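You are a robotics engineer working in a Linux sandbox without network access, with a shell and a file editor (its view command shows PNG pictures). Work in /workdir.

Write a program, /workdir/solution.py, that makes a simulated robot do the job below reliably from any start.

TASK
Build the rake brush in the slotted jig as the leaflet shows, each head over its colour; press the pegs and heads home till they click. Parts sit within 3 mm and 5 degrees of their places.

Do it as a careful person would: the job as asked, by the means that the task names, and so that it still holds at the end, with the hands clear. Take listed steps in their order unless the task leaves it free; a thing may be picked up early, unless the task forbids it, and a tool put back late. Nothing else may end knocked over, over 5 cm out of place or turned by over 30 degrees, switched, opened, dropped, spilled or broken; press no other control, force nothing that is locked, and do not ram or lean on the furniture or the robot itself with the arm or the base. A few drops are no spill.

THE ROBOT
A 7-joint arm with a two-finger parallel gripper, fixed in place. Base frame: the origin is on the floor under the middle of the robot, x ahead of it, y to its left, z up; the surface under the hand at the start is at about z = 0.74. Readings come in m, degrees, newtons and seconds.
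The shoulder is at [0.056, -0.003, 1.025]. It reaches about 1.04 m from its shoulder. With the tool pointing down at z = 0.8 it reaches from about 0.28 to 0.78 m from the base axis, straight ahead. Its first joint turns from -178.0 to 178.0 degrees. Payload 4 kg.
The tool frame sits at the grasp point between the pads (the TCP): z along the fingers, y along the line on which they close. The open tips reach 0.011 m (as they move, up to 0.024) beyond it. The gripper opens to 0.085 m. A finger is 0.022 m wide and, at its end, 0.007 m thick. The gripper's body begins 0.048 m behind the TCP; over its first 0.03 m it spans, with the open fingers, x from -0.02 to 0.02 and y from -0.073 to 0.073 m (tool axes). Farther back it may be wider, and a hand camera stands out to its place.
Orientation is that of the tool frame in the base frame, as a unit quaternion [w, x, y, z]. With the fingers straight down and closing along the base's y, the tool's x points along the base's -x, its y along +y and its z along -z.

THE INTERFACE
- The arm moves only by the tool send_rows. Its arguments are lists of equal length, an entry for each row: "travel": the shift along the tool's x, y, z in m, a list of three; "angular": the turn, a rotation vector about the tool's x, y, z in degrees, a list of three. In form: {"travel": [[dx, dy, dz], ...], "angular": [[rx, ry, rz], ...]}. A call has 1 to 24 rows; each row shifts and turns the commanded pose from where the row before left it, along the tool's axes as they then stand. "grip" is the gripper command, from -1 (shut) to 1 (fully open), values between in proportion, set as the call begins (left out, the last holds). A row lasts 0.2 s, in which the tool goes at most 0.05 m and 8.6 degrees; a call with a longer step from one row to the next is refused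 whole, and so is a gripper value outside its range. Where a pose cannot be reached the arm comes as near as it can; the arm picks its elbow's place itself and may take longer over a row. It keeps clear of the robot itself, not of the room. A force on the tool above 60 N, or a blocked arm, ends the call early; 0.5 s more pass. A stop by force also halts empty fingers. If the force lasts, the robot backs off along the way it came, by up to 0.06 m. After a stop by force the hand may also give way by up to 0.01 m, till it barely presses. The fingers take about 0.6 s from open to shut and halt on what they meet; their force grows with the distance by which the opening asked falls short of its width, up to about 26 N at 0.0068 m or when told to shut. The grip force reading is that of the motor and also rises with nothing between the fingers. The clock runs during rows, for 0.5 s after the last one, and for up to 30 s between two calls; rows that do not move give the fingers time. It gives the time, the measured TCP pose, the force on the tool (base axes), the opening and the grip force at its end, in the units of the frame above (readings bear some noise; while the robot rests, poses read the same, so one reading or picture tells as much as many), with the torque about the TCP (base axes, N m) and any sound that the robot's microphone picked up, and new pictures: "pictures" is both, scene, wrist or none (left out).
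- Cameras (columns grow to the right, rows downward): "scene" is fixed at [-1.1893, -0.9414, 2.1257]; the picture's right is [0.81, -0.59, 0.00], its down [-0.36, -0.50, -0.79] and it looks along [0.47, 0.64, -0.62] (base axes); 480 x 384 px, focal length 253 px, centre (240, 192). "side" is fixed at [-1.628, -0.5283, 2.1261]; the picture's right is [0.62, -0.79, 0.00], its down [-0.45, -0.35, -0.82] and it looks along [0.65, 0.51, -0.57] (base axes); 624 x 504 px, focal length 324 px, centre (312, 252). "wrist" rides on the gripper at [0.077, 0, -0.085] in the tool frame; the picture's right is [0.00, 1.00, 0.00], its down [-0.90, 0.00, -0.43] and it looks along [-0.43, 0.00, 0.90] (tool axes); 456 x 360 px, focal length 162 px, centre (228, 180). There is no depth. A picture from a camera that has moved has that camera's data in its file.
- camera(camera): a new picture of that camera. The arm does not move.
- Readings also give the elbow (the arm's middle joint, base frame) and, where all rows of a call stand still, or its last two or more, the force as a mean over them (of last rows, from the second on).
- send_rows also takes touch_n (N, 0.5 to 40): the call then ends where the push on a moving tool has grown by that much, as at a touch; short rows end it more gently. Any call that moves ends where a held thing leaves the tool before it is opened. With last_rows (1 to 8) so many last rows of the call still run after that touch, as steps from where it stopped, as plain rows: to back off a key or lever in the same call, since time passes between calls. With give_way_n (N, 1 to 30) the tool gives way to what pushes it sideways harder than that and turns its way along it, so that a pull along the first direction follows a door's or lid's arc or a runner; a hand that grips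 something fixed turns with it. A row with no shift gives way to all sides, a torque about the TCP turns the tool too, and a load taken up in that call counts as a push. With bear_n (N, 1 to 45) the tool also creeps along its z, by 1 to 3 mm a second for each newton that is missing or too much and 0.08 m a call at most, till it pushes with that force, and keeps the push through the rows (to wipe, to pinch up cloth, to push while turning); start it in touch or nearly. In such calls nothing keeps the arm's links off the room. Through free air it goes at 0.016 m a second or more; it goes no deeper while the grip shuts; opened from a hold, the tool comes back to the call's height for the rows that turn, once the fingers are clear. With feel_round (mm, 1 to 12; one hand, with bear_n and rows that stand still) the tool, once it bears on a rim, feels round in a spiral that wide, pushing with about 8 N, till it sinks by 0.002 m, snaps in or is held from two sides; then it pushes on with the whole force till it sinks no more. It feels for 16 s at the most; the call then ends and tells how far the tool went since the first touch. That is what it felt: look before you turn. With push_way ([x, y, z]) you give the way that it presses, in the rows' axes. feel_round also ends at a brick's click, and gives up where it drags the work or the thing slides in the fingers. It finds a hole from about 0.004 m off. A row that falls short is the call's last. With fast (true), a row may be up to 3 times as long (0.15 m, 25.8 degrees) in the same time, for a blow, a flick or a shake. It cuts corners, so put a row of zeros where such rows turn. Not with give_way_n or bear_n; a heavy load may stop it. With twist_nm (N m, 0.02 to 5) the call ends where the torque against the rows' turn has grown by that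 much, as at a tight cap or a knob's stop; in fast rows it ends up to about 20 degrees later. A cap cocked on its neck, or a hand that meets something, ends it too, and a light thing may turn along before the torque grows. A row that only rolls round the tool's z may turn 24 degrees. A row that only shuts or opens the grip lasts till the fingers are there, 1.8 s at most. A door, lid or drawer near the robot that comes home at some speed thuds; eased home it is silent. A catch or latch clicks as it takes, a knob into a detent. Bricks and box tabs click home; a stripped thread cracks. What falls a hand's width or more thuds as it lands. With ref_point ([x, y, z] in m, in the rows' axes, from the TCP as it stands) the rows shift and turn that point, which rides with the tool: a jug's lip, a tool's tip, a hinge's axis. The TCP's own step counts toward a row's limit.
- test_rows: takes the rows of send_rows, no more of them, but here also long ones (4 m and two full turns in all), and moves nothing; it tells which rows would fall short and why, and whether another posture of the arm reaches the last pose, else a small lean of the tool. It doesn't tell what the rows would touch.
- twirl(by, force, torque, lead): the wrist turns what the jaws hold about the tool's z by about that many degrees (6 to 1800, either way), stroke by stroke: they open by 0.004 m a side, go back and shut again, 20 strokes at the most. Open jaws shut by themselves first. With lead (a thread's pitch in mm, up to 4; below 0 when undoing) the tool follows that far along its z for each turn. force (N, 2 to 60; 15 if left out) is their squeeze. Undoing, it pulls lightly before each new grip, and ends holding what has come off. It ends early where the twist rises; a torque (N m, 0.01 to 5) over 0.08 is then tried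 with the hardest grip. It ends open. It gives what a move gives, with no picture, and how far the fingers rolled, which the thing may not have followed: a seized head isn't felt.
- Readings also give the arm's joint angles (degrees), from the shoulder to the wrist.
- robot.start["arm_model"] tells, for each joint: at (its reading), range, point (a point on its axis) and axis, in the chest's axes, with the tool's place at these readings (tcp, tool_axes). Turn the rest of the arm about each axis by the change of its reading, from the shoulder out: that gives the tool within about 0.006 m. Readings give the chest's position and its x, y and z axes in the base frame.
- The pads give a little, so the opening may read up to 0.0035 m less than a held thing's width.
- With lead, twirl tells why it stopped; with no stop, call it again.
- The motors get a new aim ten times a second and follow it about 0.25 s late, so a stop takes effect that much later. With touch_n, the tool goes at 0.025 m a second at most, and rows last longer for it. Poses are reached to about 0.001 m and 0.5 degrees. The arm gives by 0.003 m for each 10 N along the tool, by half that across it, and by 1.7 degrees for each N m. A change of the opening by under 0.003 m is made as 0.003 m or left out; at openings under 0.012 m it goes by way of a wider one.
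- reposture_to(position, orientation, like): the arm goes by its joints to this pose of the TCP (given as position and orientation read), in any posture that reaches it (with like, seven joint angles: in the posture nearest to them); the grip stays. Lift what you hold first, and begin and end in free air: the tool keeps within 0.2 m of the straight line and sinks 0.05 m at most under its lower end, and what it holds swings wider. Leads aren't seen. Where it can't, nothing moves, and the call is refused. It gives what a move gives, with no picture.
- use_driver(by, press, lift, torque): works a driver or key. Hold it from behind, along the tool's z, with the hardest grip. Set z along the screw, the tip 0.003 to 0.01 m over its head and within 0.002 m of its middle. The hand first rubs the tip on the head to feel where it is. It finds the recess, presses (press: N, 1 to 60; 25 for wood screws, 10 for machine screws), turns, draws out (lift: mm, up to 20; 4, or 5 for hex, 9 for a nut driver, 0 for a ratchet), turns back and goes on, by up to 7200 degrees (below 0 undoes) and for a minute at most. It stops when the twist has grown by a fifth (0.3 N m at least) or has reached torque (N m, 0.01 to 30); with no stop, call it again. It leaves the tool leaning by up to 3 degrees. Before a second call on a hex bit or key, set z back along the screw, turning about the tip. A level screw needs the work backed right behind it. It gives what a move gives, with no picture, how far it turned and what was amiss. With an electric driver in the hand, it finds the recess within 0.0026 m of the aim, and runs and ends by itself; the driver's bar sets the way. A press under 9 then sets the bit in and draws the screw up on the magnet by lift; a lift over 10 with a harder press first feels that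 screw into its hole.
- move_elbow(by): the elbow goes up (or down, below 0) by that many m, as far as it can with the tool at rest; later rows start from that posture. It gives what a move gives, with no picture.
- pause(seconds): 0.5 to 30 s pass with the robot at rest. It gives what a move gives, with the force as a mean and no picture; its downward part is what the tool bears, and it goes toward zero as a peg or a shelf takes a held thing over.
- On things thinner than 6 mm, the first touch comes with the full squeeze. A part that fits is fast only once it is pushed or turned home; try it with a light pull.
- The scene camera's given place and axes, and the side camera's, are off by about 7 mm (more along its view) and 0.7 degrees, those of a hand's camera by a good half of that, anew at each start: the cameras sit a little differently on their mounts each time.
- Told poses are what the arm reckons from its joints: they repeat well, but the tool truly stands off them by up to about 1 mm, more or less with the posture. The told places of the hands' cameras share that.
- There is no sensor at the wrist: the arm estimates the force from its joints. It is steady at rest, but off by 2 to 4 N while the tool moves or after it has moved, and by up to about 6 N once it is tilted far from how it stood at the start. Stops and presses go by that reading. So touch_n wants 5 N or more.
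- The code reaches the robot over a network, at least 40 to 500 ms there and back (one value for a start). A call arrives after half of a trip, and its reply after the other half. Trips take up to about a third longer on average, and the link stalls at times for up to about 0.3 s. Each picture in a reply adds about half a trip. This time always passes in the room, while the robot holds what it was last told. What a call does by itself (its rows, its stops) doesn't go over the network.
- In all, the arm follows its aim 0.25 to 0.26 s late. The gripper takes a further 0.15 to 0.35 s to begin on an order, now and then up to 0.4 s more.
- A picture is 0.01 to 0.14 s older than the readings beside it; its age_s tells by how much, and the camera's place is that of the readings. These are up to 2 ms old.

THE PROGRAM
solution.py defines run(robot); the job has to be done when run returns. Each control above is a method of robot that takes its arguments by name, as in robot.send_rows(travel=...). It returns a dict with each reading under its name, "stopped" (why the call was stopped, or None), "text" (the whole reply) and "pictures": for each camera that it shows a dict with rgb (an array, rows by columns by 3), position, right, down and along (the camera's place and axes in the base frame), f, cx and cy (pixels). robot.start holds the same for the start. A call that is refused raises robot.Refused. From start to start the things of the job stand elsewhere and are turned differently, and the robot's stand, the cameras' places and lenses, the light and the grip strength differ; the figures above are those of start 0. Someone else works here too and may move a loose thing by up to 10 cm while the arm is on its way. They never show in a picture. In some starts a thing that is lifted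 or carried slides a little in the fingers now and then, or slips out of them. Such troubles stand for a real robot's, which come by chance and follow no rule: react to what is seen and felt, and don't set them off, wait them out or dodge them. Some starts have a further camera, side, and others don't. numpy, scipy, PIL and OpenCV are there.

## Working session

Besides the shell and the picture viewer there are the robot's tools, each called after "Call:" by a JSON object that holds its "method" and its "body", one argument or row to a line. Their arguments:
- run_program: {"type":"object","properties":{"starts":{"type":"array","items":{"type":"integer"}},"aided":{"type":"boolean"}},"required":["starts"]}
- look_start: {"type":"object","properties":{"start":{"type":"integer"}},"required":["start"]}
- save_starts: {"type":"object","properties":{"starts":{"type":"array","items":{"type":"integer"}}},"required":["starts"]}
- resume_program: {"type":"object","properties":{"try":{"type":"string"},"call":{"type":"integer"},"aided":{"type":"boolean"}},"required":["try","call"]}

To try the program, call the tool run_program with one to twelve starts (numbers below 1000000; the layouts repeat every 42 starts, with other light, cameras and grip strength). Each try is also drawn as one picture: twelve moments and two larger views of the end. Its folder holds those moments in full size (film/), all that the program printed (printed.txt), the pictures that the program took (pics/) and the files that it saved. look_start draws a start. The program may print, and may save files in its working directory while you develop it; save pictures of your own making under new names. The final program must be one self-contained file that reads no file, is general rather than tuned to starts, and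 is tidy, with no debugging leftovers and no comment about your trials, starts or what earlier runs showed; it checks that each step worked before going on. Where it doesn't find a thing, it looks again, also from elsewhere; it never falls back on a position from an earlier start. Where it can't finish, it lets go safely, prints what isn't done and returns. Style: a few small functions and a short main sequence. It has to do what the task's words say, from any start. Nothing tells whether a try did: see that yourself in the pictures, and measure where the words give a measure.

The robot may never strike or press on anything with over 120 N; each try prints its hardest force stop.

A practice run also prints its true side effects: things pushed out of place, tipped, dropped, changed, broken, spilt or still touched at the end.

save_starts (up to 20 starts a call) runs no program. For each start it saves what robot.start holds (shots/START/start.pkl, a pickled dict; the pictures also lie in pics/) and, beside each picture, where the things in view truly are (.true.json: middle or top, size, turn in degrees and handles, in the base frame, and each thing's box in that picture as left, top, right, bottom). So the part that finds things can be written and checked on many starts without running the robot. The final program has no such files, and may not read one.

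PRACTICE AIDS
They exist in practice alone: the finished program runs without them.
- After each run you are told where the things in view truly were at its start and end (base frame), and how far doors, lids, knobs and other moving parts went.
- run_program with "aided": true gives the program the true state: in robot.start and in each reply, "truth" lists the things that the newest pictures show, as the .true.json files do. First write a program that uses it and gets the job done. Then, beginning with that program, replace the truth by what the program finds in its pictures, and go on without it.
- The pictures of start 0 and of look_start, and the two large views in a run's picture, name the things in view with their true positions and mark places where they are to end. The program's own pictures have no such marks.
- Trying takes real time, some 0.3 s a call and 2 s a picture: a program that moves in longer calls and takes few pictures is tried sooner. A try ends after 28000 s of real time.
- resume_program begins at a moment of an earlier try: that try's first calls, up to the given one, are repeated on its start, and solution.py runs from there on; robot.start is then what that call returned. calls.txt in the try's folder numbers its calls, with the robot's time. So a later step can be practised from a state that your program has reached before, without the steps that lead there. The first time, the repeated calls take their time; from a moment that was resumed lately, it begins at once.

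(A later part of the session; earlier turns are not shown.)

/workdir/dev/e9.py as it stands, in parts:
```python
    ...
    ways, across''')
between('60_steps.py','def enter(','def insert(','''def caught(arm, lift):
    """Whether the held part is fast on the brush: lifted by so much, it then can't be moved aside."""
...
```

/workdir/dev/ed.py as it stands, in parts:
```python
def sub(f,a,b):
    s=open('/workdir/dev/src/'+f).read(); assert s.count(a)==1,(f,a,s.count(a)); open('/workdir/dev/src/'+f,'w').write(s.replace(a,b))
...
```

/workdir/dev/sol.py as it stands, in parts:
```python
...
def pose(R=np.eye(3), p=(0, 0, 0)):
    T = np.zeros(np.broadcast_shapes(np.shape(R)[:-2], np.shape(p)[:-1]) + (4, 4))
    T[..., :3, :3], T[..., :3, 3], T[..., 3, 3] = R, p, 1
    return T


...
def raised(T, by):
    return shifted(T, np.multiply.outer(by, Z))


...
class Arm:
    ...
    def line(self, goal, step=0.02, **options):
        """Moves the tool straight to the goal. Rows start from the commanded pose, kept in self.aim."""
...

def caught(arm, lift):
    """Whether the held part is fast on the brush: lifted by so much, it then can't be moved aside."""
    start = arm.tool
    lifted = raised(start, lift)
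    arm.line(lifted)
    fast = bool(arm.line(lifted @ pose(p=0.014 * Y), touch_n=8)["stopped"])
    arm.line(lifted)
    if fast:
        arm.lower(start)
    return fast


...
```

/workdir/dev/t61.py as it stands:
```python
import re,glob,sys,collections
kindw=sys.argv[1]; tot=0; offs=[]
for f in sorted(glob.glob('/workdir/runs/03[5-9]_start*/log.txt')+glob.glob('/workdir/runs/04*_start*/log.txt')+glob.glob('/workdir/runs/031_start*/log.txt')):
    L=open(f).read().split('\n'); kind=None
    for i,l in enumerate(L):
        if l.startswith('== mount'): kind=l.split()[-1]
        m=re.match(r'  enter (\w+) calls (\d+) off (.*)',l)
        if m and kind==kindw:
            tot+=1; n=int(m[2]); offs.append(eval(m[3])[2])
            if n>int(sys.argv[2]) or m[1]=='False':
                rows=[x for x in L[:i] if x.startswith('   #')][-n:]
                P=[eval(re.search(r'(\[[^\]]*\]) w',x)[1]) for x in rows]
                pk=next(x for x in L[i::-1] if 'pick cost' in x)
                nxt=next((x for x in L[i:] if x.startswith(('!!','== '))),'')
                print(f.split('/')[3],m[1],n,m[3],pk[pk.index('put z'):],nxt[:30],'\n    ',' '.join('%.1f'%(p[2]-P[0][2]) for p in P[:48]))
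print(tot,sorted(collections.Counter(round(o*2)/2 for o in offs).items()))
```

```bash
cd /workdir; grep -n "caught\|enter\|push" runs/048_start135/log.txt | head -40
```

```text
77:  caught False
78:  enter False calls 17 off [2.6, -0.7, 15.6]
213:  caught True
214:  enter True calls 68 off [0.1, -7.0, 4.2]
278:  caught False
279:  enter False calls 19 off [-1.5, 0.2, 9.7]
382:  caught True
383:  enter True calls 13 off [0.1, 2.5, 7.0]
482:  enter True calls 49 off [-2.1, -2.1, 7.5]
486:  caught False
561:  enter True calls 5 off [-0.0, -0.0, -0.3]
999:  enter True calls 5 off [0.4, -0.0, 0.0]
1153:  enter True calls 5 off [-0.2, -0.0, 0.3]
1241:  enter True calls 5 off [0.0, -0.1, -0.1]
1312:  enter True calls 5 off [-0.2, -0.1, -0.1]
1416:  enter True calls 5 off [0.0, 0.1, 0.3]
1492:  enter True calls 5 off [0.1, 0.4, 0.1]
1594:  enter True calls 5 off [0.3, -0.0, -0.1]
1669:  enter True calls 6 off [-0.1, -0.3, -0.3]
1769:  enter True calls 5 off [0.1, -0.3, -0.1]
1845:  enter True calls 5 off [0.1, -0.0, -0.1]
1945:  enter True calls 5 off [0.1, -0.1, -0.1]
2020:  enter True calls 5 off [-0.2, -0.5, -0.2]
2063:  enter True calls 5 off [0.3, -0.0, -0.2]
2135:  enter True calls 5 off [0.1, 0.4, -0.0]
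3493:  enter True calls 5 off [-0.0, 0.1, -0.1]
3562:  enter True calls 6 off [-0.4, -0.2, 0.4]
3654:  enter True calls 5 off [0.2, 0.2, -0.1]
3725:  enter True calls 6 off [0.3, -0.1, -0.1]
3819:  enter True calls 5 off [-0.3, -0.2, 0.0]
3890:  enter True calls 5 off [0.0, -0.0, 0.0]
3988:  enter True calls 5 off [0.3, -0.0, 0.4]
4061:  enter True calls 5 off [0.1, 0.3, -0.6]
4154:  enter True calls 5 off [0.1, 0.1, -0.4]
```

```bash
cd /workdir; sed -n 66,80p runs/048_start135/log.txt | cut -c1-170; echo ...; sed -n 205,216p runs/048_start135/log.txt| cut -c1-170; echo ...; sed -n 415,500p runs/048_start135/log.txt | cut -c1-170
```

```text
   #46 t1263 send  [-10.9, -82.6, 177.6] w12.8 [-1.3, -0.8, 4.3]  
   #47 t1264 send  [-10.7, -81.2, 179.8] w12.8 [-2.2, -0.1, -2.6]  
   #48 t1264 send  [-10.7, -81.8, 177.4] w12.8 [-2.5, -1.0, 3.4]  
   #49 t1266 send  [-10.3, -82.2, 177.2] w12.8 [-2.2, -0.6, 3.6]  
   #50 t1266 send  [-10.1, -83.5, 178.9] w12.8 [-1.3, -1.2, -0.8]  
   #51 t1267 send  [-9.4, -83.4, 177.3] w12.8 [-4.3, -2.5, 3.6]  
   #52 t1268 send  [-8.5, -81.9, 176.9] w12.8 [-2.1, -1.8, 1.6]  
   #53 t1270 send {'touch_n': 7} [-7.7, -81.1, 176.3] w12.8 [-3.0, -0.1, 0.6] stopped in row 4: TOUCH; the commanded pose now lies on the row's line, as far along as th 
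   #54 t1271 send  [-7.7, -80.9, 178.1] w12.8 [-2.5, -0.2, -3.0]  
   #55 t1272 send {'touch_n': 8} [4.9, -87.8, 179.3] w12.8 [-2.8, -0.8, -1.0]  
   #56 t1273 send  [-7.7, -82.2, 179.1] w12.8 [-2.9, 0.9, -2.7]  
  caught False
  enter False calls 17 off [2.6, -0.7, 15.6]
!! mount the peg didn't go in
   #57 t1274 send  [-7.4, -82.2, 238.7] w12.8 [-2.2, -0.1, -3.4]  
...
   #162 t1450 send  [-10.6, -91.8, 172.9] w12.8 [-3.1, 0.4, 0.7]  
   #163 t1451 send  [-10.6, -91.7, 175.0] w12.8 [-3.6, 0.6, -3.2]  
   #164 t1452 send  [-10.4, -91.9, 170.2] w12.8 [-2.5, 0.0, -0.5]  
   #165 t1454 send {'touch_n': 7} [-10.4, -91.4, 159.6] w12.8 [-0.7, -0.8, 1.0]  
   #166 t1455 send  [-10.6, -90.5, 162.3] w12.8 [-1.8, -0.2, -3.5]  
   #167 t1456 send {'touch_n': 8} [-5.0, -93.6, 162.7] w12.8 [-4.1, 1.0, -2.0] stopped in row 1: TOUCH; the commanded pose now lies on the row's line, as far along as th 
   #168 t1458 send  [-10.3, -91.6, 161.9] w12.8 [-0.6, 1.5, -3.7]  
   #169 t1458 send {'touch_n': 7} [-9.9, -92.1, 161.6] w12.8 [-1.4, 0.8, -0.0]  
  caught True
  enter True calls 68 off [0.1, -7.0, 4.2]
   #170 t1460 send  [-9.7, -92.3, 160.8] w12.8 [-1.4, 0.8, 1.5]  
   #171 t1461 send  [-9.4, -92.3, 160.6] w12.8 [-1.1, 1.3, 4.3]  
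...
    fit hemp head 0.68 [-82.0, -163.0, 9.0]
  located hemp head [-82.0, -163.0, 9.0] no truth 3.8s
  pick cost 3.3 w18/35 [-82.0, -162.0, 28.0] z [-0.17 -0.47 -0.87] goal [0.0, -44.0, 153.0] put z [-0.   -0.87 -0.5 ]
   #333 t1764 send {'grip': -0.18} [-106.1, -231.8, 89.3] w35.2 [-2.2, 0.4, 0.2]  
   #334 t1768 repo  [-100.5, -218.1, 84.5] w35.2 [-1.9, 0.5, -1.2]  
   #335 t1771 repo  [-95.9, -203.5, 78.5] w35.2 [-0.7, -1.3, 0.6]  
   #336 t1774 repo  [-91.3, -189.8, 73.7] w35.2 [-3.5, -1.6, 0.4]  
   #337 t1777 repo  [-87.0, -175.6, 68.5] w35.2 [-0.8, -2.0, 0.4]  
   #338 t1780 repo  [-81.4, -162.0, 63.6] w35.2 [-1.7, -0.7, -0.9]  
   #339 t1782 send {'touch_n': 7} [-81.9, -161.4, 28.1] w35.2 [-1.1, -0.4, 0.9]  
   #340 t1784 send {'grip': -1.0} [-81.6, -161.3, 28.4] w18.0 [-1.6, -0.5, 1.2]  
   #341 t1785 send  [-82.2, -161.5, 63.1] w18.0 [-1.4, -2.0, 0.6]  
  INJECT [0.    0.    0.004]
   #342 t1787 repo  [-82.1, -161.4, 213.0] w18.0 [-2.5, -2.3, -0.3]  
   #343 t1790 repo  [-61.7, -127.1, 212.9] w18.0 [-1.9, -0.7, 0.8]  
   #344 t1793 repo  [-40.6, -93.4, 213.3] w18.0 [-4.1, -0.8, 2.6]  
   #345 t1796 repo  [-20.2, -58.6, 212.9] w18.0 [-3.9, -2.4, 2.0]  
   #346 t1799 repo  [-0.3, -24.7, 219.6] w18.0 [-1.5, -1.5, 0.7]  
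   #347 t1800 send {'touch_n': 7} [-0.0, -25.1, 206.5] w18.0 [-2.7, -2.1, 2.1]  
   #348 t1801 send  [-0.2, -24.8, 203.1] w18.0 [-2.4, -0.5, 1.7]  
   #349 t1802 send  [-0.1, -24.8, 200.6] w18.0 [-2.9, -1.7, 3.2]  
   #350 t1803 send  [-0.1, -25.2, 199.3] w18.0 [-4.5, -1.2, 4.7]  
   #351 t1804 send  [-0.0, -25.3, 198.7] w18.0 [-3.7, -0.5, 6.1]  
   #352 t1805 send  [-0.7, -26.2, 198.0] w18.0 [-1.2, -1.7, 6.3]  
   #353 t1806 send  [-1.0, -24.6, 199.8] w18.0 [-1.9, -1.7, 2.2]  
   #354 t1807 send  [-0.7, -25.7, 197.7] w18.0 [-2.3, -3.3, 7.5]  
   #355 t1808 send  [0.6, -27.0, 197.6] w18.0 [-2.9, -2.3, 6.0]  
   #356 t1809 send  [0.3, -26.7, 199.5] w18.0 [-2.7, -1.4, 1.6]  
   #357 t1810 send  [0.6, -27.2, 197.6] w18.0 [-2.0, -2.8, 7.9]  
   #358 t1811 send  [2.2, -25.9, 197.6] w18.0 [-3.0, -2.2, 8.1]  
   #359 t1812 send  [2.2, -24.5, 199.5] w18.0 [-2.0, -0.5, 2.3]  
   #360 t1813 send  [2.2, -25.7, 197.7] w18.0 [-3.4, -2.7, 6.6]  
   #361 t1814 send  [1.6, -24.5, 197.7] w18.0 [-3.1, -3.4, 5.4]  
   #362 t1815 send  [1.4, -23.5, 199.6] w18.0 [-2.5, -3.4, 1.7]  
   #363 t1816 send  [1.7, -25.0, 198.0] w18.0 [-1.8, -2.5, 4.9]  
   #364 t1816 send  [-0.0, -24.4, 197.8] w18.0 [-3.1, -2.4, 5.5]  
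   #365 t1818 send  [-0.4, -22.7, 200.0] w18.0 [-3.9, -2.2, 2.0]  
   #366 t1818 send  [-0.2, -24.0, 198.0] w18.0 [-3.9, -3.7, 8.1]  
   #367 t1819 send  [-2.2, -24.2, 197.9] w18.0 [-2.2, -3.9, 6.1]  
   #368 t1820 send  [-1.9, -23.0, 200.2] w18.0 [-4.3, -2.9, 1.9]  
   #369 t1821 send  [-1.7, -24.4, 197.8] w18.0 [-2.8, -2.5, 7.9]  
   #370 t1822 send  [-2.7, -25.1, 197.7] w18.0 [-3.0, -5.7, 6.4]  
   #371 t1823 send  [-2.6, -25.2, 199.5] w18.0 [-1.9, -2.0, 3.0]  
   #372 t1824 send  [-2.3, -25.8, 197.8] w18.0 [-1.1, -2.3, 5.4]  
   #373 t1825 send  [-2.0, -26.8, 197.7] w18.0 [-2.3, -2.9, 6.0]  
   #374 t1826 send  [-2.1, -26.9, 199.7] w18.0 [-1.7, -1.5, 2.4]  
   #375 t1827 send  [-2.8, -26.6, 197.4] w18.0 [-3.2, -0.9, 7.6]  
   #376 t1828 send  [-2.8, -26.5, 197.4] w18.0 [-3.3, -1.0, 7.3]  
   #377 t1829 send  [-3.4, -27.1, 197.4] w18.0 [-1.5, -0.9, 6.8]  
   #378 t1830 send  [-3.5, -27.3, 199.5] w18.0 [-3.3, -0.8, 3.2]  
   #379 t1831 send  [-3.9, -27.6, 197.2] w18.0 [-1.8, -3.2, 8.4]  
   #380 t1832 send  [-2.2, -28.5, 197.3] w18.0 [-0.9, -2.7, 6.6]  
   #381 t1833 send  [-2.2, -27.3, 199.4] w18.0 [-2.0, -2.3, 3.2]  
   #382 t1834 send  [-2.1, -28.1, 197.2] w18.0 [-2.1, -3.1, 7.8]  
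   #383 t1835 send  [-0.8, -27.3, 197.1] w18.0 [-3.6, -2.6, 6.1]  
   #384 t1836 send  [-0.6, -27.0, 199.2] w18.0 [-3.8, -2.3, 2.9]  
   #385 t1837 send  [-0.4, -27.5, 197.3] w18.0 [-2.0, -3.6, 7.8]  
   #386 t1838 send  [-1.4, -26.1, 197.3] w18.0 [-2.4, -3.2, 5.1]  
   #387 t1838 send  [-1.6, -24.7, 199.4] w18.0 [-3.9, -2.9, 1.3]  
   #388 t1840 send  [-1.3, -25.5, 197.7] w18.0 [-2.3, -2.4, 6.3]  
   #389 t1840 send  [-2.8, -25.0, 197.5] w18.0 [-2.2, -2.0, 6.1]  
   #390 t1841 send  [-3.0, -23.7, 199.2] w18.0 [-1.2, -2.7, 3.0]  
   #391 t1842 send  [-2.7, -25.0, 197.7] w18.0 [-4.2, -3.7, 7.6]  
   #392 t1843 send  [-4.5, -25.1, 197.4] w18.0 [-2.1, -4.5, 5.2]  
   #393 t1844 send  [-4.6, -25.2, 198.5] w18.0 [-2.1, -1.3, 1.4]  
   #394 t1845 send  [-4.8, -25.8, 197.1] w18.0 [-1.1, -0.4, 9.0]  
   #395 t1847 send {'touch_n': 7} [-2.1, -26.9, 192.7] w18.0 [-3.1, -2.9, 3.2] stopped in row 3: TOUCH; the commanded pose now lies on the row's line, as far along as th 
  enter True calls 49 off [-2.1, -2.1, 7.5]
   #396 t1848 send  [0.1, -28.4, 209.2] w18.0 [-2.7, -0.3, -0.4]  
   #397 t1849 send {'touch_n': 8} [11.5, -29.8, 208.9] w18.0 [-6.7, -1.6, 2.8]  
   #398 t1850 send  [0.3, -28.4, 209.3] w18.0 [-1.9, -1.5, 0.8]  
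  caught False
!! mount the hemp head didn't go in
   #399 t1852 send  [1.4, -30.0, 270.3] w18.0 [-3.4, -2.9, 2.1]  
   #400 t1854 repo  [-48.5, -30.0, 270.3] w18.0 [-2.5, -3.1, 1.8]  {'heard': 'thud'}
   #401 t1857 repo  [-69.6, -63.4, 218.6] w18.0 [-3.0, -2.8, 3.5]  
   #402 t1860 repo  [-90.6, -96.2, 166.0] w18.0 [-1.8, -1.5, 3.0]  
   #403 t1863 repo  [-110.8, -129.2, 114.9] w18.0 [-2.7, -2.7, 2.1]  
   #404 t1866 repo  [-131.9, -161.7, 63.1] w18.0 [-1.4, 1.5, 2.0]  
   #405 t1867 repo  [-82.0, -161.8, 63.1] w18.0 [-2.5, -1.7, 1.0]  
   #406 t1870 send {'touch_n': 7} [-81.7, -162.1, 28.5] w18.0 [-1.6, -0.8, 1.6]  
   #407 t1870 send  [-81.7, -162.1, 28.5] w18.0 [-1.5, -0.8, 1.7]  
   #408 t1872 send {'grip': -0.36} [-81.7, -162.1, 28.5] w27.6 [-1.6, -0.9, 1.6]  
   #409 t1873 send  [-75.0, -143.2, 63.5] w27.6 [-0.4, -1.0, 1.9]  
   #410 t1874 send  [-75.3, -143.6, 103.3] w27.6 [-2.0, -0.4, 0.9]  
   #411 t1876 send {'grip': 1.0} [-75.2, -143.7, 103.1] w84.8 [-2.1, -0.4, 1.2]  
```

```bash
cd /workdir/dev; sed -n 1,140p src/20_models.py; cat inject.py
```

```text
# ---------------------------------------------------------------- the bench, the parts and the hand

TABLE_HEIGHT, TABLE_EDGE = 0.74, -0.22
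MAT = box("mat", (0.1, 0, -0.1), (0.32, 1.2, 0.1))
JIG = box("walnut", (0, 0, 0.023), (0.037, 0.058, 0.023))
LABEL = box("other", (-0.037, 0, 0.024), (0.0003, 0.058, 0.019))
CANE_RACK = box("beech", (0.045, 0.19, 0.009), (0.04, 0.1, 0.009))
PIN_RACK = box("beech", (0.03, -0.19, 0.006), (0.025, 0.1, 0.006))
PINS = [rod("beech", 0.01, 0.022, 0.005, 0.03, -0.19 + 0.04 * i) for i in range(-2, 3)]
TAPES = [box("tape", (0.02, y, 0), (0.24, 0.009, 0.0006)) for y in (0.32, -0.32)]
OTHER_BAYS = [box("other", (-0.11, -0.57, 0.035), (0.021, 0.2, 0.037)),
              box("other", (-0.005, -0.585, 0.035), (0.035, 0.2, 0.037)),
              rod("other", 0, 0.019, 0.017, -0.11, 0.385), box("other", (-0.11, 0.605, 0.012), (0.025, 0.17, 0.013)),
              box("other", (-0.01, 0.6, 0.04), (0.03, 0.187, 0.04))]
LEAFLET = [box("other", (0.092, 0, 0.125), (0.022, 0.214, 0.154), turn(Y, 30)),
           box("other", (0.125, 0, 0.05), (0.07, 0.214, 0.05))]
OTHER_LEAFLETS = placed(pose(p=(0.118, 0.6, 0)), LEAFLET) + placed(pose(p=(0.118, -0.615, 0)), LEAFLET)
FIXED = [MAT, JIG, LABEL, CANE_RACK, PIN_RACK] + PINS + TAPES + OTHER_BAYS + OTHER_LEAFLETS

CANE_HOLES = [pose(p=(0.067, 0.19 + 0.041 * i, 0.005)) for i in range(-2, 3)]
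COLOURS = ["flax", "pine", "rush", "heather", "hemp"]
ROW, PEG_PLACE = 0.022 * np.arange(-2, 3), 0.066

# width: between the pads; grippable: the stretch that they may take, best at "balance". Then heights of the lower
# end: as it meets its place (entry), once it is surely in (inside), as the fingers let go, and in the finished brush.
Kind = namedtuple("Kind", "name length width grippable balance entry inside release home solids")
STOCK = Kind("stock", 0.112, 0.026, (0.002, 0.062), 0.08, 0.046, 0.0395, 0.026, 0.006,
             [box("beech", (0, 0, 0.05), (0.011, 0.013, 0.05)), box("beech", (0, 0, 0.101), (0.011, 0.076, 0.011))]
             + [box("beech", (0, 0.038 * s, 0.0855), (0.011, 0.034, 0.01), turn(X, 21.5 * s)) for s in (1, -1)])
CANE = Kind("cane", 0.066, 0.012, (0.024, 0.065), 0.055, 0.118, 0.113, 0.102, 0.102,
            [rod("cane", 0, 0.066, 0.006), rod("cane", 0.016, 0.021, 0.008)])
YOKE = Kind("yoke", 0.01, 0.022, (-0.075, 0.075), 0, 0.168, 0.1535, 0.123, 0.123,
            [box("cherry", (0, 0, 0.005), (0.011, 0.076, 0.005))])
PEG = Kind("peg", 0.041, 0.013, (0.027, 0.041), 0.034, 0.133, 0.1265, 0.113, 0.106,
           [rod("peg", 0, 0.027, 0.003), rod("peg", 0.027, 0.041, 0.0065)])
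PEG_ON_ITS_TIP = pose(p=0.027 * Z) @ pose(turn(Y, -8)) @ pose(p=-0.027 * Z)
HEADS = [Kind(f"{colour} head", 0.068, 0.018, (0.004, 0.066), 0.03, 0.168, 0.165, 0.153, 0.153,
              [rod("twine", 0, 0.014, 0.0093), rod(colour, 0.014, 0.068, 0.0093)]) for colour in COLOURS]

ARM_LENGTH, HAND_LENGTH, FULL_OPENING = 0.735, 0.31, 0.085
CAMERA_MOUNT = pose(turn(Y, -25.5) @ turn(Z, 90), (0.077, 0, -0.0845))


def floor_under(points):
    """The height of the mat, the jig or a rack at these places."""
    return sum(2 * s.half[2] * (distance(points * (1, 1, 0) + 0.001 * Z, s) < 0) for s in (JIG, CANE_RACK, PIN_RACK))


def tip_reach(opening):
    """How far the finger tips stand beyond the TCP; they swing forward as they close."""
    return np.sqrt(0.0575 ** 2 - (opening / 2 - 0.0057) ** 2) - 0.033


def finger_solids(opening):
    y, z = opening / 2, tip_reach(opening)
    solids = []
    for s in (1, -1):
        solids += [box("hand", (0, s * (y + 0.0036), z - 0.0188), (0.011, 0.0036, 0.0188)),
                   box("hand", (0, s * (y + 0.0095), z - 0.027), (0.008, 0.0045, 0.015)),
                   box("hand", (0, s * (y + 0.013), z - 0.057), (0.018, 0.011, 0.017)),
                   box("hand", (0, s * (y + 0.026), z - 0.056), (0.0135, 0.012, 0.012))]
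    return solids


def hand_balls(opening):
    """Balls for the fingers, the gripper's body, the camera and the wrist, in the tool frame."""
    y, z = opening / 2, tip_reach(opening)
    tips = [(a, s * (y + b), z - 0.001, 0.001) for a in np.linspace(-0.01, 0.01, 5) for b in (0.001, 0.006)
            for s in (1, -1)]
    shut = 1 - opening / FULL_OPENING
    knuckle = (0.062 - 0.007 * shut ** 2, 0.024 * shut - 0.087)
    links = np.vstack([np.linspace(knuckle, (y + 0.0255, z - 0.051), 6), np.linspace(knuckle, (0.03, -0.083), 4)[1:]])
    body = [(a, s * b, c, 0.0085) for b, c in links for a in (-0.007, 0.007) for s in (1, -1)]
    body += [(0, b * (0.014 + y / 2), -0.068, 0.022) for b in (-1, -0.4, 0.4, 1)]
    body += [(0, 0, c, 0.042) for c in (-0.1, -0.125)] + [(0, 0, c, 0.049) for c in np.arange(-0.31, -0.14, 0.027)]
    block = [(a, b, c, 0.011) for a in (-0.038, -0.052) for b in (-0.014, 0, 0.014) for c in (-0.089, -0.105, -0.121)]
    cameras = [(0.083, 0, -0.098, 0.024), (0.055, 0, -0.112, 0.016)]
    cameras += [(0.058, b, -0.155, 0.022) for b in np.linspace(-0.032, 0.032, 5)]
    return np.vstack([balls_in(finger_solids(opening)), tips, body, block, cameras])

_pick=pick; ERR={'peg':[pose(p=0.034*Z)@pose(turn(X,a))@pose(p=-0.034*Z) for a in (9,-9,-12,6)],'head':[pose(p=s*Z) for s in (0.004,0.009,0.003,0.006,-0.003)]}
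def pick(bench,part,plan,rough=False):
    hold=_pick(bench,part,plan,rough=rough); q=ERR.get(part.kind.name.split()[-1])
    if q and not rough:
        e=q.pop(0); log('  INJECT',e[:3,3].round(4))
        if part.kind is PEG:
            g=plan.goal@inv(pose(p=plan.goal[:3,3])@pose()); R=pose(plan.goal[:3,:3]); e=inv(R)@e@R
        return hold@e
    return hold
hook('caught',after=lambda r,t,*a:log('  caught',r))
```

```bash
cd /workdir; grep -n "^== \|^!!" runs/048_start135/log.txt | cut -c1-80 | awk -F: '{$1="";print}' | uniq -c | head -70; cat dev/resume.py | tail -22; cd dev; timeout 100 python t61.py head 40 | tail -25
```

```text
      1  == mount peg
      1  !! mount the peg didn't go in
      2  == mount peg
      1  !! mount the peg didn't go in
      1  == mount peg
      1  == make room for peg
      1  == mount peg
      1  == mount hemp head
      1  !! mount the hemp head didn't go in
      1  == mount hemp head
      1  !! mount the hemp head didn't go in
      1  == mount hemp head
      1  == make room for hemp head
      1  == mount hemp head
      1  !! pick something is in the way at the hemp head
      1  == mount hemp head
      1  !! pick something is in the way at the hemp head
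      1  == mount hemp head
      1  == make room for hemp head
      1  !! pick something is in the way at the hemp head
      1  == mount hemp head
      1  == make room for hemp head
      1  !! pick something is in the way at the hemp head
      1  == mount hemp head
      1  == make room for hemp head
      1  == mount hemp head
      1  !! pick something is in the way at the hemp head
      1  == mount hemp head
      1  !! mount the hemp head didn't go in
      1  == mount hemp head
      1  == make room for hemp head
      1  !! pick something is in the way at the hemp head
      1  == mount hemp head
      1  == make room for hemp head
      1  == mount hemp head
      1  !! mount the hemp head didn't go in
      1  == mount hemp head
      1  !! pick something is in the way at the hemp head
      1  == mount heather head
      1  !! mount the heather head didn't go in
      1  == mount heather head
      1  !! mount the heather head didn't go in
      1  == mount heather head
      1  == make room for heather head
      1  == mount heather head
      1  !! mount the heather head didn't go in
      1  == mount heather head
      1  !! mount the heather head didn't go in
      1  == mount heather head
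      1  == make room for heather head
      1  == mount heather head
      1  !! mount the heather head didn't go in
      1  == mount heather head
      1  !! mount the heather head didn't go in
      1  == mount heather head
      1  == make room for heather head
      1  == mount heather head
      1  !! mount the heather head didn't go in
      1  == mount heather head
      1  !! mount the heather head didn't go in
      1  == mount heather head
      1  == make room for heather head
      1  == mount heather head
      1  !! mount the heather head didn't go in
      1  == mount heather head
      1  !! mount the heather head didn't go in
      1  == mount rush head
      1  !! mount the rush head didn't go in
      1  == mount rush head
      1  !! mount the rush head didn't go in

import base64
def _run(robot):
    st=pickle.loads(base64.b64decode(b'gASVrh4AAAAAAAB9lCiMBGJhc2WUjBZudW1weS5fY29yZS5tdWx0aWFycmF5lIwMX3JlY29uc3RydWN0lJOUjAVudW1weZSMB25kYXJyYXmUk5RLAIWUQwFilIeUUpQoSwFLBEsEhpRoBYwFZHR5cGWUk5SMAmY4lImIh5RSlChLA4wBPJROTk5K/////0r/////SwB0lGKJQ4BS2PAo/v/vP4bDB10ytFU/+E15AP3hXT7Ky8fWsG7lvyIoCF0ytFW/oNfwKP7/7z/E7lHTfw6LPu4ZsSZlnrk/99Z4yJOYXb7bq0uOwg+Lvkb//////+8/iE+mTBSu578AAAAAAAAAAAAAAAAAAAAAAAAAAAAAAAAAAAAAAADwP5R0lGKMB29mZnNldHOUaARoB0sAhZRoCYeUUpQoSwFLB4WUaBGJQzjT+FKeYzHwPsd//LuKKFK/guzzWwzLGD8k1gDqQk0hP0vrJNQXDzk/fptPRMA4OT8sddQ+Zl7yvpR0lGKMA2V5ZZRoBGgHSwCFlGgJh5RSlChLAUsESwSGlGgRiUOAQL+2VNX/7z9Q0c7fHPl4v535QLtZvF4/katH1NqpQL8OyIpajQB5P3tFcMrJ/+8/06X3VJwgb7+EyxsfKBBEP7fbnY36Wl6/tR5sgXY4bz/ayaIr7f/vP16TnPd3/k8/AAAAAAAAAAAAAAAAAAAAAAAAAAAAAAAAAAAAAAAA8D+UdJRijAVmaXhlZJRdlCgojANtYXSUaARoB0sAhZRoCYeUUpQoSwFLBEsEhpRoEYlDgAAAAAAAAPA/AAAAAAAAAAAAAAAAAAAAAJqZmZmZmbk/AAAAAAAAAAAAAAAAAADwPwAAAAAAAAAAAAAAAAAAAAAAAAAAAAAAAAAAAAAAAAAAAAAAAAAA8D+amZmZmZm5vwAAAAAAAAAAAAAAAAAAAAAAAAAAAAAAAAAAAAAAAPA/lHSUYmgEaAdLAIWUaAmHlFKUKEsBSwOFlGgRiUMYexSuR+F61D8zMzMzMzPzP5qZmZmZmbk/lHSUYol0lCiMBndhbG51dJRoBGgHSwCFlGgJh5RSlChLAUsESwSGlGgRiUOAAAAAAAAA8D8AAAAAAAAAAAAAAAAAAAAAAAAAAAAAAAAAAAAAAAAAAAAAAAAAAPA/AAAAAAAAAAAAAAAAAAAAAAAAAAAAAAAAAAAAAAAAAAAAAAAAAADwP1pkO99PjZc/AAAAAAAAAAAAAAAAAAAAAAAAAAAAAAAAAAAAAAAA8D+UdJRiaARoB0sAhZRoCYeUUpQoSwFLA4WUaBGJQxiLbOf7qfGiPxkEVg4tsq0/WmQ730+Nlz+UdJRiiXSUKIwFb3RoZXKUaARoB0sAhZRoCYeUUpQoSwFLBEsEhpRoEYlDgAAAAAAAAPA/AAAAAAAAAAAAAAAAAAAAAIts5/up8aK/AAAAAAAAAAAAAAAAAADwPwAAAAAAAAAAAAAAAAAAAAAAAAAAAAAAAAAAAAAAAAAAAAAAAAAA8D/6fmq8dJOYPwAAAA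AAAAAAAAAAAAAAAAAAAAAAAAAAAAAAAAAAAPA/lHSUYmgEaAdLAIWUaAmHlFKUKEsBSwOFlGgRiUMYYTJVMCqpMz8ZBFYOLbKtP9v5fmq8dJM/lHSUYol0lCiMBWJlZWNolGgEaAdLAIWUaAmHlFKUKEsBSwRLBIaUaBGJQ4AAAAAAAADwPwAAAAAAAAAAAAAAAAAAAAAK16NwPQqnPwAAAAAAAAAAAAAAAAAA8D8AAAAAAAAAAFK4HoXrUcg/AAAAAAAAAAAAAAAAAAAAAAAAAAAAAPA/O99PjZdugj8AAAAAAAAAAAAAAAAAAAAAAAAAAAAAAAAAAAAAAADwP5R0lGJoBGgHSwCFlGgJh5RSlChLAUsDhZRoEYlDGHsUrkfheqQ/mpmZmZmZuT8730+Nl26CP5R0lGKJdJQoaFBoBGgHSwCFlGgJh5RSlChLAUsESwSGlGgRiUOAAAAAAAAA8D8AAAAAAAAAAAAAAAAAAAAAuB6F61G4nj8AAAAAAAAAAAAAAAAAAPA/AAAAAAAAAABSuB6F61HIvwAAAAAAAAAAAAAAAAAAAAAAAAAAAADwP/p+arx0k3g/AAAAAAAAAAAAAAAAAAAAAAAAAAAAAAAAAAAAAAAA8D+UdJRiaARoB0sAhZRoCYeUUpQoSwFLA4WUaBGJQxiamZmZmZmZP5qZmZmZmbk/+n5qvHSTeD+UdJRiiXSUKGhQaARoB0sAhZRoCYeUUpQoSwFLBEsEhpRoEYlDgAAAAAAAAPA/AAAAAAAAAAAAAAAAAAAAALgehetRuJ4/AAAAAAAAAAAAAAAAAADwPwAAAAAAAAAASOF6FK5H0b8AAAAAAAAAAAAAAAAAAAAAAAAAAAAA8D/8qfHSTWKQPwAAAAAAAAAAAAAAAAAAAAAAAAAAAAAAAAAAAAAAAPA/lHSUYmgEaAdLAIWUaAmHlFKUKEsBSwOFlGgRiUMYexSuR+F6dD97FK5H4Xp0P/l+arx0k3g/lHSUYoh0lChoUGgEaAdLAIWUaAmHlFKUKEsBSwRLBIaUaBGJQ4AAAAAAAADwPwAAAAAAAAAAAAAAAAAAAAC4HoXrUbiePwAAAAAAAAAAAAAAAAAA8D8AAAAAAAAAAHE9CtejcM2/AAAAAAAAAAAAAAAAAAAAAAAAAAAAAPA//Knx0k1ikD8AAAAAAAAAAAAAAAAAAAAAAAAAAAAAAAAAAAAAAADwP5R0lGJoBGgHSwCFlGgJh5RSlChLAUsDhZRoEYlDGHsUrkfhenQ/exSuR+F6dD/5fmq8dJN4P5R0lGKIdJQoaFBoBGgHSwCFlGgJh5RSlChLAUsESwSGlGgRiUOAAAAAAAAA8D8AAAAAAAAAAAAAAAAAAAAAuB6F61G4nj8AAAAAAAAAAAAAAAAAAPA/AAAAAAAAAABSuB6F61HIvwAAAAAAAAAAAAAAAAAAAAAAAAAAAADwP/yp8dJNYpA/AAAAAAAAAAAAAAAAAAAAAAAAAAAAAAAAAAAAAAAA8D+UdJRiaARoB0sAhZRoCYeUUpQoSwFLA4WUaBGJQxh7FK5H4Xp0P3sUrkfhenQ/+X5qvHSTeD+UdJRiiHSUKGhQaARoB0sAhZRoCYeUUpQoSwFLBEsEhpRoEYlDgAAAAAAAAPA/AAAAAAAAAAAAAAAAAAAAALgehetRuJ4/AAAAAAAAAAAAAAAAAADwPwAAAAAAAAAAMzMzMzMzw78AAAAAAAAAAAAAAAAAAAAAAAAAAAAA8D/8qfHSTWKQPwAAAAAAAAAAAAAAAAAAAAAAAAAAAAAAAAAAAAAAAPA/lHSUYmgEaAdLAIWUaAmHlFKUKEsBSwOFlGgRiUMYexSuR+F6dD97FK5H4Xp0P/l+arx0k3g/lHSUYoh0lChoUGgEaAdLAIWUaAmHlFKUKEsBSwRLBIaUaBGJQ4AAAAAAAADwPwAAAAAAAAAAAAAAAAAAAAC4HoXrUbiePwAAAAAAAAAAAAAAAAAA8D8AAAAAAAAAAClcj8L1KLy/AAAAAAAAAAAAAAAAAAAAAAAAAAAAAPA//Knx0k1ikD8AAAAAAAAAAAAAAAAAAAAAAAAAAAAAAAAAAAAAAADwP5R0lGJoBGgHSwCFlGgJh5RSlChLAUsDhZRoEYlDGHsUrkfhenQ/exSuR+F6dD/5fmq8dJN4P5R0lGKIdJQojAR0YXBllGgEaAdLAIWUaAmHlFKUKEsBSwRLBIaUaBGJQ4AAAAAAAADwPwAAAAAAAAAAAAAAAAAAAAB7FK5H4XqUPwAAAAAAAAAAAAAAAAAA8D8AAAAAAAAAAHsUrkfhetQ/AAAAAAAAAAAAAAAAAAAAAAAAAAAAAPA/AAAAAAAAAAAAAAAAAAAAAAAAAAAAAAAAAAAAAAAAAAAAAAAAAADwP5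R0lGJoBGgHSwCFlGgJh5RSlChLAUsDhZRoEYlDGLgehetRuM4/O99PjZdugj9hMlUwKqlDP5R0lGKJdJQoaKxoBGgHSwCFlGgJh5RSlChLAUsESwSGlGgRiUOAAAAAAAAA8D8AAAAAAAAAAAAAAAAAAAAAexSuR+F6lD8AAAAAAAAAAAAAAAAAAPA/AAAAAAAAAAB7FK5H4XrUvwAAAAAAAAAAAAAAAAAAAAAAAAAAAADwPwAAAAAAAAAAAAAAAAAAAAAAAAAAAAAAAAAAAAAAAAAAAAAAAAAA8D+UdJRiaARoB0sAhZRoCYeUUpQoSwFLA4WUaBGJQxi4HoXrUbjOPzvfT42XboI/YTJVMCqpQz+UdJRiiXSUKGhCaARoB0sAhZRoCYeUUpQoSwFLBEsEhpRoEYlDgAAAAAAAAPA/AAAAAAAAAAAAAAAAAAAAAClcj8L1KLy/AAAAAAAAAAAAAAAAAADwPwAAAAAAAAAAPQrXo3A94r8AAAAAAAAAAAAAAAAAAAAAAAAAAAAA8D/sUbgeheuhPwAAAAAAAAAAAAAAAAAAAAAAAAAAAAAAAAAAAAAAAPA/lHSUYmgEaAdLAIWUaAmHlFKUKEsBSwOFlGgRiUMYGy/dJAaBlT+amZmZmZnJP4ts5/up8aI/lHSUYol0lChoQmgEaAdLAIWUaAmHlFKUKEsBSwRLBIaUaBGJQ4AAAAAAAADwPwAAAAAAAAAAAAAAAAAAAAB7FK5H4Xp0vwAAAAAAAAAAAAAAAAAA8D8AAAAAAAAAALgehetRuOK/AAAAAAAAAAAAAAAAAAAAAAAAAAAAAPA/7FG4HoXroT8AAAAAAAAAAAAAAAAAAAAAAAAAAAAAAAAAAAAAAADwP5R0lGJoBGgHSwCFlGgJh5RSlChLAUsDhZRoEYlDGOxRuB6F66E/mpmZmZmZyT+LbOf7qfGiP5R0lGKJdJQoaEJoBGgHSwCFlGgJh5RSlChLAUsESwSGlGgRiUOAAAAAAAAA8D8AAAAAAAAAAAAAAAAAAAAAKVyPwvUovL8AAAAAAAAAAAAAAAAAAPA/AAAAAAAAAACkcD0K16PYPwAAAAAAAAAAAAAAAAAAAAAAAAAAAADwP9v5fmq8dIM/AAAAAAAAAAAAAAAAAAAAAAAAAAAAAAAAAAAAAAAA8D+UdJRiaARoB0sAhZRoCYeUUpQoSwFLA4WUaBGJQxicxCCwcmiRP5zEILByaJE/2/l+arx0gz+UdJRiiHSUKGhCaARoB0sAhZRoCYeUUpQoSwFLBEsEhpRoEYlDgAAAAAAAAPA/AAAAAAAAAAAAAAAAAAAAAClcj8L1KLy/AAAAAAAAAAAAAAAAAADwPwAAAAAAAAAAXI/C9Shc4z8AAAAAAAAAAAAAAAAAAAAAAAAAAAAA8D/6fmq8dJOIPwAAAAAAAAAAAAAAAAAAAAAAAAAAAAAAAAAAAAAAAPA/lHSUYmgEaAdLAIWUaAmHlFKUKEsBSwOFlGgRiUMYmpmZmZmZmT/D9Shcj8LFPzm0yHa+n4o/lHSUYol0lChoQmgEaAdLAIWUaAmHlFKUKEsBSwRLBIaUaBGJQ4AAAAAAAADwPwAAAAAAAAAAAAAAAAAAAAB7FK5H4XqEvwAAAAAAAAAAAAAAAAAA8D8AAAAAAAAAADMzMzMzM+M/AAAAAAAAAAAAAAAAAAAAAAAAAAAAAPA/exSuR+F6pD8AAAAAAAAAAAAAAAAAAAAAAAAAAAAAAAAAAAAAAADwP5R0lGJoBGgHSwCFlGgJh5RSlChLAUsDhZRoEYlDGLgehetRuJ4/Vg4tsp3vxz97FK5H4XqkP5R0lGKJdJQoaEJoBGgHSwCFlGgJh5RSlChLAUsESwSGlGgRiUOA4FVY6Hq26z8AAAAAAAAAABXg/////98/4XoUrkfhyj8AAAAAAAAAAAAAAAAAAPA/AAAAAAAAAAAzMzMzMzPjPxXg/////9+/AAAAAAAAAADgVVjoerbrPwAAAAAAAMA/AAAAAAAAAAAAAAAAAAAAAAAAAAAAAAAAAAAAAAAA8D+UdJRiaARoB0sAhZRoCYeUUpQoSwFLA4WUaBGJQxi6SQwCK4eWPzEIrBxaZMs/g8DKoUW2wz+UdJRiiXSUKGhCaARoB0sAhZRoCYeUUpQoSwFLBEsEhpRoEYlDgAAAAAAAAPA/AAAAAAAAAAAAAAAAAAAAALTIdr6fGs8/AAAAAAAAAAAAAAAAAADwPwAAAAAAAAAAMzMzMzMz4z8AAAAAAAAAAAAAAAAAAAAAAAAAAAAA8D+amZmZmZmpPwAAAAAAAAAAAAAAAAAAAAAAAAAAAAAAAAAAAAAAAPA/lHSUYmgEaAdLAIWUaAmHlFKUKEsBSwOFlGgRiUMY7FG4HoXrsT8xCK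wcWmTLP5qZmZmZmak/lHSUYol0lChoQmgEaAdLAIWUaAmHlFKUKEsBSwRLBIaUaBGJQ4DgVVjoerbrPwAAAAAAAAAAFeD/////3z/hehSuR+HKPwAAAAAAAAAAAAAAAAAA8D8AAAAAAAAAAK5H4XoUruO/FeD/////378AAAAAAAAAAOBVWOh6tus/AAAAAAAAwD8AAAAAAAAAAAAAAAAAAAAAAAAAAAAAAAAAAAAAAADwP5R0lGJqEAEAAIl0lChoQmgEaAdLAIWUaAmHlFKUKEsBSwRLBIaUaBGJQ4AAAAAAAADwPwAAAAAAAAAAAAAAAAAAAAC0yHa+nxrPPwAAAAAAAAAAAAAAAAAA8D8AAAAAAAAAAK5H4XoUruO/AAAAAAAAAAAAAAAAAAAAAAAAAAAAAPA/mpmZmZmZqT8AAAAAAAAAAAAAAAAAAAAAAAAAAAAAAAAAAAAAAADwP5R0lGJqHQEAAIl0lChoQmgEaAdLAIWUaAmHlFKUKEsBSwRLBIaUaBGJQ4DgVVjoerbrPwAAAAAAAAAAFeD/////3z+BlUOLbOfLPwAAAAAAAAAAAAAAAAAA8D8AAAAAAAAAAAAAAAAAAKA8FeD/////378AAAAAAAAAAOBVWOh6tus/AAAAAAAAwD8AAAAAAAAAAAAAAAAAAAAAAAAAAAAAAAAAAAAAAADwP5R0lGJqEAEAAIl0lChoQmgEaAdLAIWUaAmHlFKUKEsBSwRLBIaUaBGJQ4AAAAAAAADwPwAAAAAAAAAAAAAAAAAAAACq8dJNYhDQPwAAAAAAAAAAAAAAAAAA8D8AAAAAAAAAAAAAAAAAAKA8AAAAAAAAAAAAAAAAAAAAAAAAAAAAAPA/mpmZmZmZqT8AAAAAAAAAAAAAAAAAAAAAAAAAAAAAAAAAAAAAAADwP5R0lGJqHQEAAIl0lGWMBXBhcnRzlF2UKIwFc3RvY2uUaARoB0sAhZRoCYeUUpQoSwFLBEsEhpRoEYlDgAAAAAAAAPA/AAAAAAAAAAAAAAAAAAAAAAAAAAAAAAAAAAAAAAAAAAAAAAAAAADwPwAAAAAAAAAAAAAAAAAAAAAAAAAAAAAAAAAAAAAAAAAAAAAAAAAA8D/6fmq8dJN4PwAAAAAAAAAAAAAAAAAAAAAAAAAAAAAAAAAAAAAAAPA/lHSUYoiHlIwEY2FuZZRoBGgHSwCFlGgJh5RSlChLAUsESwSGlGgRiUOAAAAAAAAA8D8AAAAAAAAAAAAAAAAAAAAAAAAAAAAAAAAAAAAAAAAAAAAAAAAAAPA/AAAAAAAAAAC6SQwCK4emvwAAAAAAAAAAAAAAAAAAAAAAAAAAAADwP+kmMQisHLo/AAAAAAAAAAAAAAAAAAAAAAAAAAAAAAAAAAAAAAAA8D+UdJRiiIeUakgBAABoBGgHSwCFlGgJh5RSlChLAUsESwSGlGgRiUOAAAAAAAAA8D8AAAAAAAAAAAAAAAAAAAAAAAAAAAAAAAAAAAAAAAAAAAAAAAAAAPA/AAAAAAAAAAC6SQwCK4eWvwAAAAAAAAAAAAAAAAAAAAAAAAAAAADwP+kmMQisHLo/AAAAAAAAAAAAAAAAAAAAAAAAAAAAAAAAAAAAAAAA8D+UdJRiiIeUakgBAABoBGgHSwCFlGgJh5RSlChLAUsESwSGlGgRiUOAAAAAAAAA8D8AAAAAAAAAAAAAAAAAAAAAAAAAAAAAAAAAAAAAAAAAAAAAAAAAAPA/AAAAAAAAAAAAAAAAAAAAAAAAAAAAAAAAAAAAAAAAAAAAAAAAAADwP+kmMQisHLo/AAAAAAAAAAAAAAAAAAAAAAAAAAAAAAAAAAAAAAAA8D+UdJRiiIeUakgBAABoBGgHSwCFlGgJh5RSlChLAUsESwSGlGgRiUOAAAAAAAAA8D8AAAAAAAAAAAAAAAAAAAAAAAAAAAAAAAAAAAAAAAAAAAAAAAAAAPA/AAAAAAAAAAC6SQwCK4eWPwAAAAAAAAAAAAAAAAAAAAAAAAAAAADwP+kmMQisHLo/AAAAAAAAAAAAAAAAAAAAAAAAAAAAAAAAAAAAAAAA8D+UdJRiiIeUakgBAABoBGgHSwCFlGgJh5RSlChLAUsESwSGlGgRiUOAAAAAAAAA8D8AAAAAAAAAAAAAAAAAAAAAAAAAAAAAAAAAAAAAAAAAAAAAAAAAAPA/AAAAAAAAAAC6SQwCK4emPwAAAAAAAAAAAAAAAAAAAAAAAAAAAADwP+kmMQisHLo/AAAAAAAAAAAAAAAAAAAAAAAAAAAAAAAAAAAAAAAA8D+UdJRiiIeUjAR5b2tllGgEaAdLAIWUaAmHlFKUKEsBSwRLBIaUaBGJQ4AAAAAAAADwPwAAAAAAAAAAAAAAAAAAAAAAAAAAAAAAAAAAAA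AAAAAAAAAAAAAA8D8AAAAAAAAAAAAAAAAAAAAAAAAAAAAAAAAAAAAAAAAAAAAAAAAAAPA/sHJoke18vz8AAAAAAAAAAAAAAAAAAAAAAAAAAAAAAAAAAAAAAADwP5R0lGKIh5SMA3BlZ5RoBGgHSwCFlGgJh5RSlChLAUsESwSGlGgRiUOADpZZh3k6J760yrQ1OP/vP+4cD2/NRIy/avKM9VuUv7+7TCijp3BRvgYdD2/NRIy/s8q0NTj/779rlyzi6sGBvwAAAAAAAPC/ckC3P+ZMJb76oTFOfXpRPsne2lq8n3o/AAAAAAAAAAAAAAAAAAAAAAAAAAAAAAAAAAAAAAAA8D+UdJRiiYeUanQBAABoBGgHSwCFlGgJh5RSlChLAUsESwSGlGgRiUOAjGBltsz8Ij43OkMx0P/vv4FBtV80qHu/EPLBJJHXvb9gH4RhvONSvq5BtV80qHu/NjpDMdD/7z82FEdISxnMPwAAAAAAAPC/9sHPQHn3Ib4yA75vuudSvpq0WmK9n3o/AAAAAAAAAAAAAAAAAAAAAAAAAAAAAAAAAAAAAAAA8D+UdJRiiYeUjAloZW1wIGhlYWSUaARoB0sAhZRoCYeUUpQoSwFLBEsEhpRoEYlDgHBViWgK7Ua+r7tOkE0E7r89qVrVJi7WPxEpqNf0Pri/NDUPFUerYL5AqVrVJi7WP6u7TpBNBO4/GfbSXB4Gyb/////////vv7KQ7pR6pAm+QisVa1GfYb52dKYf4QuDPwAAAAAAAAAAAAAAAAAAAAAAAAAAAAAAAAAAAAAAAPA/lHSUYomHlIwMaGVhdGhlciBoZWFklGgEaAdLAIWUaAmHlFKUKEsBSwRLBIaUaBGJQ4BbSoX1JC9NPspaC6zWNe8/2FFBGL5CzL9Y3ouE2rSYv4E135v/jXA+51FBGL5CzL+4Wgus1jXvv0CYDc5gBcq/8P//////77/Mv9pnAtn4vbWwgdSa83C+woUJmtsLgz8AAAAAAAAAAAAAAAAAAAAAAAAAAAAAAAAAAAAAAADwP5R0lGKJh5SMCXJ1c2ggaGVhZJRoBGgHSwCFlGgJh5RSlChLAUsESwSGlGgRiUOAYJsGMWeRSr4CI4mVPHnsPw04sn7eNN0/FCvs027Wur+tr7ID3JpZPhA4sn7eNN0//yKJlTx57L+MMbzv37XJv////////++/aEc4UlVP4b0UKrAubdhcvoqyAMTdC4M/AAAAAAAAAAAAAAAAAAAAAAAAAAAAAAAAAAAAAAAA8D+UdJRiiYeUjAlwaW5lIGhlYWSUaARoB0sAhZRoCYeUUpQoSwFLBEsEhpRoEYlDgDOX+3KVhi4+HB/Ubmhc6L87q6iK4b/kvzt5oXiqW8C/FJhvPyZeG747q6iK4b/kvxwf1G5oXOg/btz3NhiR0L8BAAAAAADwvw9WiIU6uxy+gF6bMfo1Lr7VHmqx3wuDPwAAAAAAAAAAAAAAAAAAAAAAAAAAAAAAAAAAAAAAAPA/lHSUYomHlIwJZmxheCBoZWFklGgEaAdLAIWUaAmHlFKUKEsBSwRLBIaUaBGJQ4BbntDLr9VnPqkqaGIeQnM/ETbe0ej/7z+2tgsqWKTDv7Hei6S39yI+Gjbe0ej/7z8fK2hiHkJzv8Iep0XI+a8/+P//////77/T4s7ercIkPooLHz8x1Gc+Tnw9dd0Lgz8AAAAAAAAAAAAAAAAAAAAAAAAAAAAAAAAAAAAAAADwP5R0lGKJh5RldS4=')); bench=Bench(robot); bench.arm.rebase(inv(st['base']),st['offsets']);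 bench.eye=st['eye']
    bench.fixed=[Solid(*x) for x in st['fixed']]; bench.first_leaflet=bench.leaflet=bench.fixed[-2].pose@inv(LEAFLET[0].pose); K={k.name:k for k in [STOCK,CANE,YOKE,PEG]+HEADS}
    for i,((n,w,m),y) in enumerate(zip(st['parts'],[0,*ROW,0,-PEG_PLACE,PEG_PLACE,*ROW])):
        p=Part(K[n],y,CANE_HOLES[i-1] if n=='cane' else None); p.pose=w; p.mounted=p.seated=m
        p.racked=p.rack is not None and w is not None and np.allclose(w,p.rack); bench.parts.append(p)
    get_clear(bench); look_over(bench)
    todo=[p for p in bench.parts if not p.seated][:7]
    print([persist(mount,bench,p,14) for p in todo])
031_start47 False 48 [0.8, 0.2, 13.9] put z [-0.   -0.92 -0.38] !! press_home the heather head 
     0.0 -14.5 -17.7 -20.7 -21.1 -21.4 -21.4 -21.7 -21.2 -21.3 -21.1 -21.2 -21.5 -21.6 -21.7 -21.7 -21.6 -21.3 -21.1 -21.0 -21.0 -21.2 -21.2 -21.3 -21.5 -21.5 -21.6 -21.7 -21.7 -21.7 -21.8 -21.8 -21.5 -21.4 -21.1 -21.3 -21.3 -21.0 -21.1 -21.0 -21.0 -21.1 -21.1 -21.2 -21.3 -21.5 -21.7 -21.5
031_start48 True 45 [2.7, 1.8, 8.5] put z [-0.   -0.71 -0.71] !! press_home the hemp head is 
     0.0 -14.6 -17.7 -19.5 -20.5 -20.4 -20.6 -20.5 -20.6 -21.0 -21.6 -21.7 -21.8 -21.8 -21.7 -22.0 -21.7 -21.7 -21.6 -21.7 -21.8 -21.7 -22.1 -22.0 -21.7 -21.8 -21.9 -22.1 -22.0 -21.7 -21.8 -21.7 -21.6 -21.8 -21.9 -22.2 -22.3 -22.5 -22.3 -22.2 -22.2 -23.9 -24.4 -25.2 -26.5
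031_start51 False 48 [-0.1, -0.2, 13.3] put z [-0.   -0.92 -0.38] == mount heather head 
     0.0 -14.5 -17.7 -21.0 -21.9 -22.1 -21.9 -22.1 -22.1 -22.1 -22.0 -22.1 -21.8 -21.9 -21.9 -21.7 -21.9 -21.8 -22.2 -22.0 -21.9 -22.2 -22.2 -22.2 -21.9 -22.0 -21.7 -21.8 -21.7 -21.8 -21.7 -22.0 -21.8 -21.8 -21.9 -22.0 -21.9 -21.8 -21.9 -21.9 -22.3 -22.4 -22.6 -22.4 -22.2 -22.1 -21.9 -22.0
031_start51 False 47 [0.1, -0.1, 17.8] put z [-0.   -0.92 -0.38] !! press_home the rush head is 
     0.0 -14.0 -16.6 -16.9 -16.8 -16.9 -16.9 -16.9 -16.8 -16.9 -17.0 -16.8 -16.9 -17.0 -16.9 -17.1 -17.1 -17.0 -17.0 -17.0 -16.8 -16.8 -16.9 -17.1 -16.9 -16.8 -17.1 -16.8 -17.0 -16.9 -17.0 -16.9 -17.0 -16.8 -17.0 -17.0 -16.7 -16.8 -16.9 -17.0 -17.0 -16.9 -16.7 -17.0 -16.9 -17.0 -16.8
036_start54 True 98 [-0.4, -1.9, 5.7] put z [-0.   -0.5  -0.87] == mount rush head 
     0.0 -14.3 -17.0 -19.7 -22.1 -23.2 -23.8 -22.0 -24.6 -24.6 -24.5 -22.3 -24.0 -24.4 -22.3 -24.4 -24.3 -22.5 -24.3 -24.4 -22.6 -24.4 -24.4 -22.6 -24.0 -24.5 -21.8 -23.9 -24.1 -22.1 -24.3 -24.4 -22.5 -24.1 -24.2 -22.3 -24.1 -24.5 -22.4 -24.4 -24.2 -22.4 -24.3 -24.6 -22.3 -24.3 -24.3 -22.2
048_start135 True 49 [-2.1, -2.1, 7.5] put z [-0.   -0.87 -0.5 ] !! mount the hemp head didn't  
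     0.0 -3.4 -5.9 -7.2 -7.8 -8.5 -6.7 -8.8 -8.9 -7.0 -8.9 -8.9 -7.0 -8.8 -8.8 -6.9 -8.5 -8.7 -6.5 -8.5 -8.6 -6.3 -8.7 -8.8 -7.0 -8.7 -8.8 -6.8 -9.1 -9.1 -9.1 -7.0 -9.3 -9.2 -7.1 -9.3 -9.4 -7.3 -9.2 -9.2 -7.1 -8.8 -9.0 -7.3 -8.8 -9.1 -8.0 -9.4
247 [(-0.5, 4), (0.0, 16), (0.5, 4), (3.5, 1), (4.0, 4), (4.5, 41), (5.0, 70), (5.5, 75), (6.0, 16), (6.5, 5), (7.0, 2), (7.5, 1), (8.0, 2), (8.5, 2), (11.5, 1), (13.5, 1), (14.0, 1), (18.0, 1)]
```

```bash
cd /workdir/dev; python - <<'E'
from ed import sub
sub('60_steps.py','''def caught(arm, lift):
    """Whether the held part is fast on the brush: lifted by so much, it then can't be moved aside."""
    start = arm.tool
    lifted = raised(start, lift)
    arm.line(lifted)
    fast = bool(arm.line(lifted @ pose(p=0.014 * Y), touch_n=8)["stopped"])
''','''def caught(arm, lift):
    """Whether the held part is fast on the brush: lifted by so much, it then can't be moved outward.

    The higher the brush comes along, the more play it has in the slot, and the longer the stroke has to be.
    """
    start = arm.tool
    lifted, outward = raised(start, lift), np.sign(start[:2, 1] @ (start[:2, 3] - (0.1, 0)))
    arm.line(lifted)
    fast = bool(arm.line(lifted @ pose(p=outward * (0.012 + lift) * Y), touch_n=7)["stopped"])
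''')
E
./build.sh debug.py; awk 'length>120' sol.py | head; grep -n -i "trial\|debug\|start [0-9]\|earlier run" sol.py
```

```text
1625 ../solution.py
```

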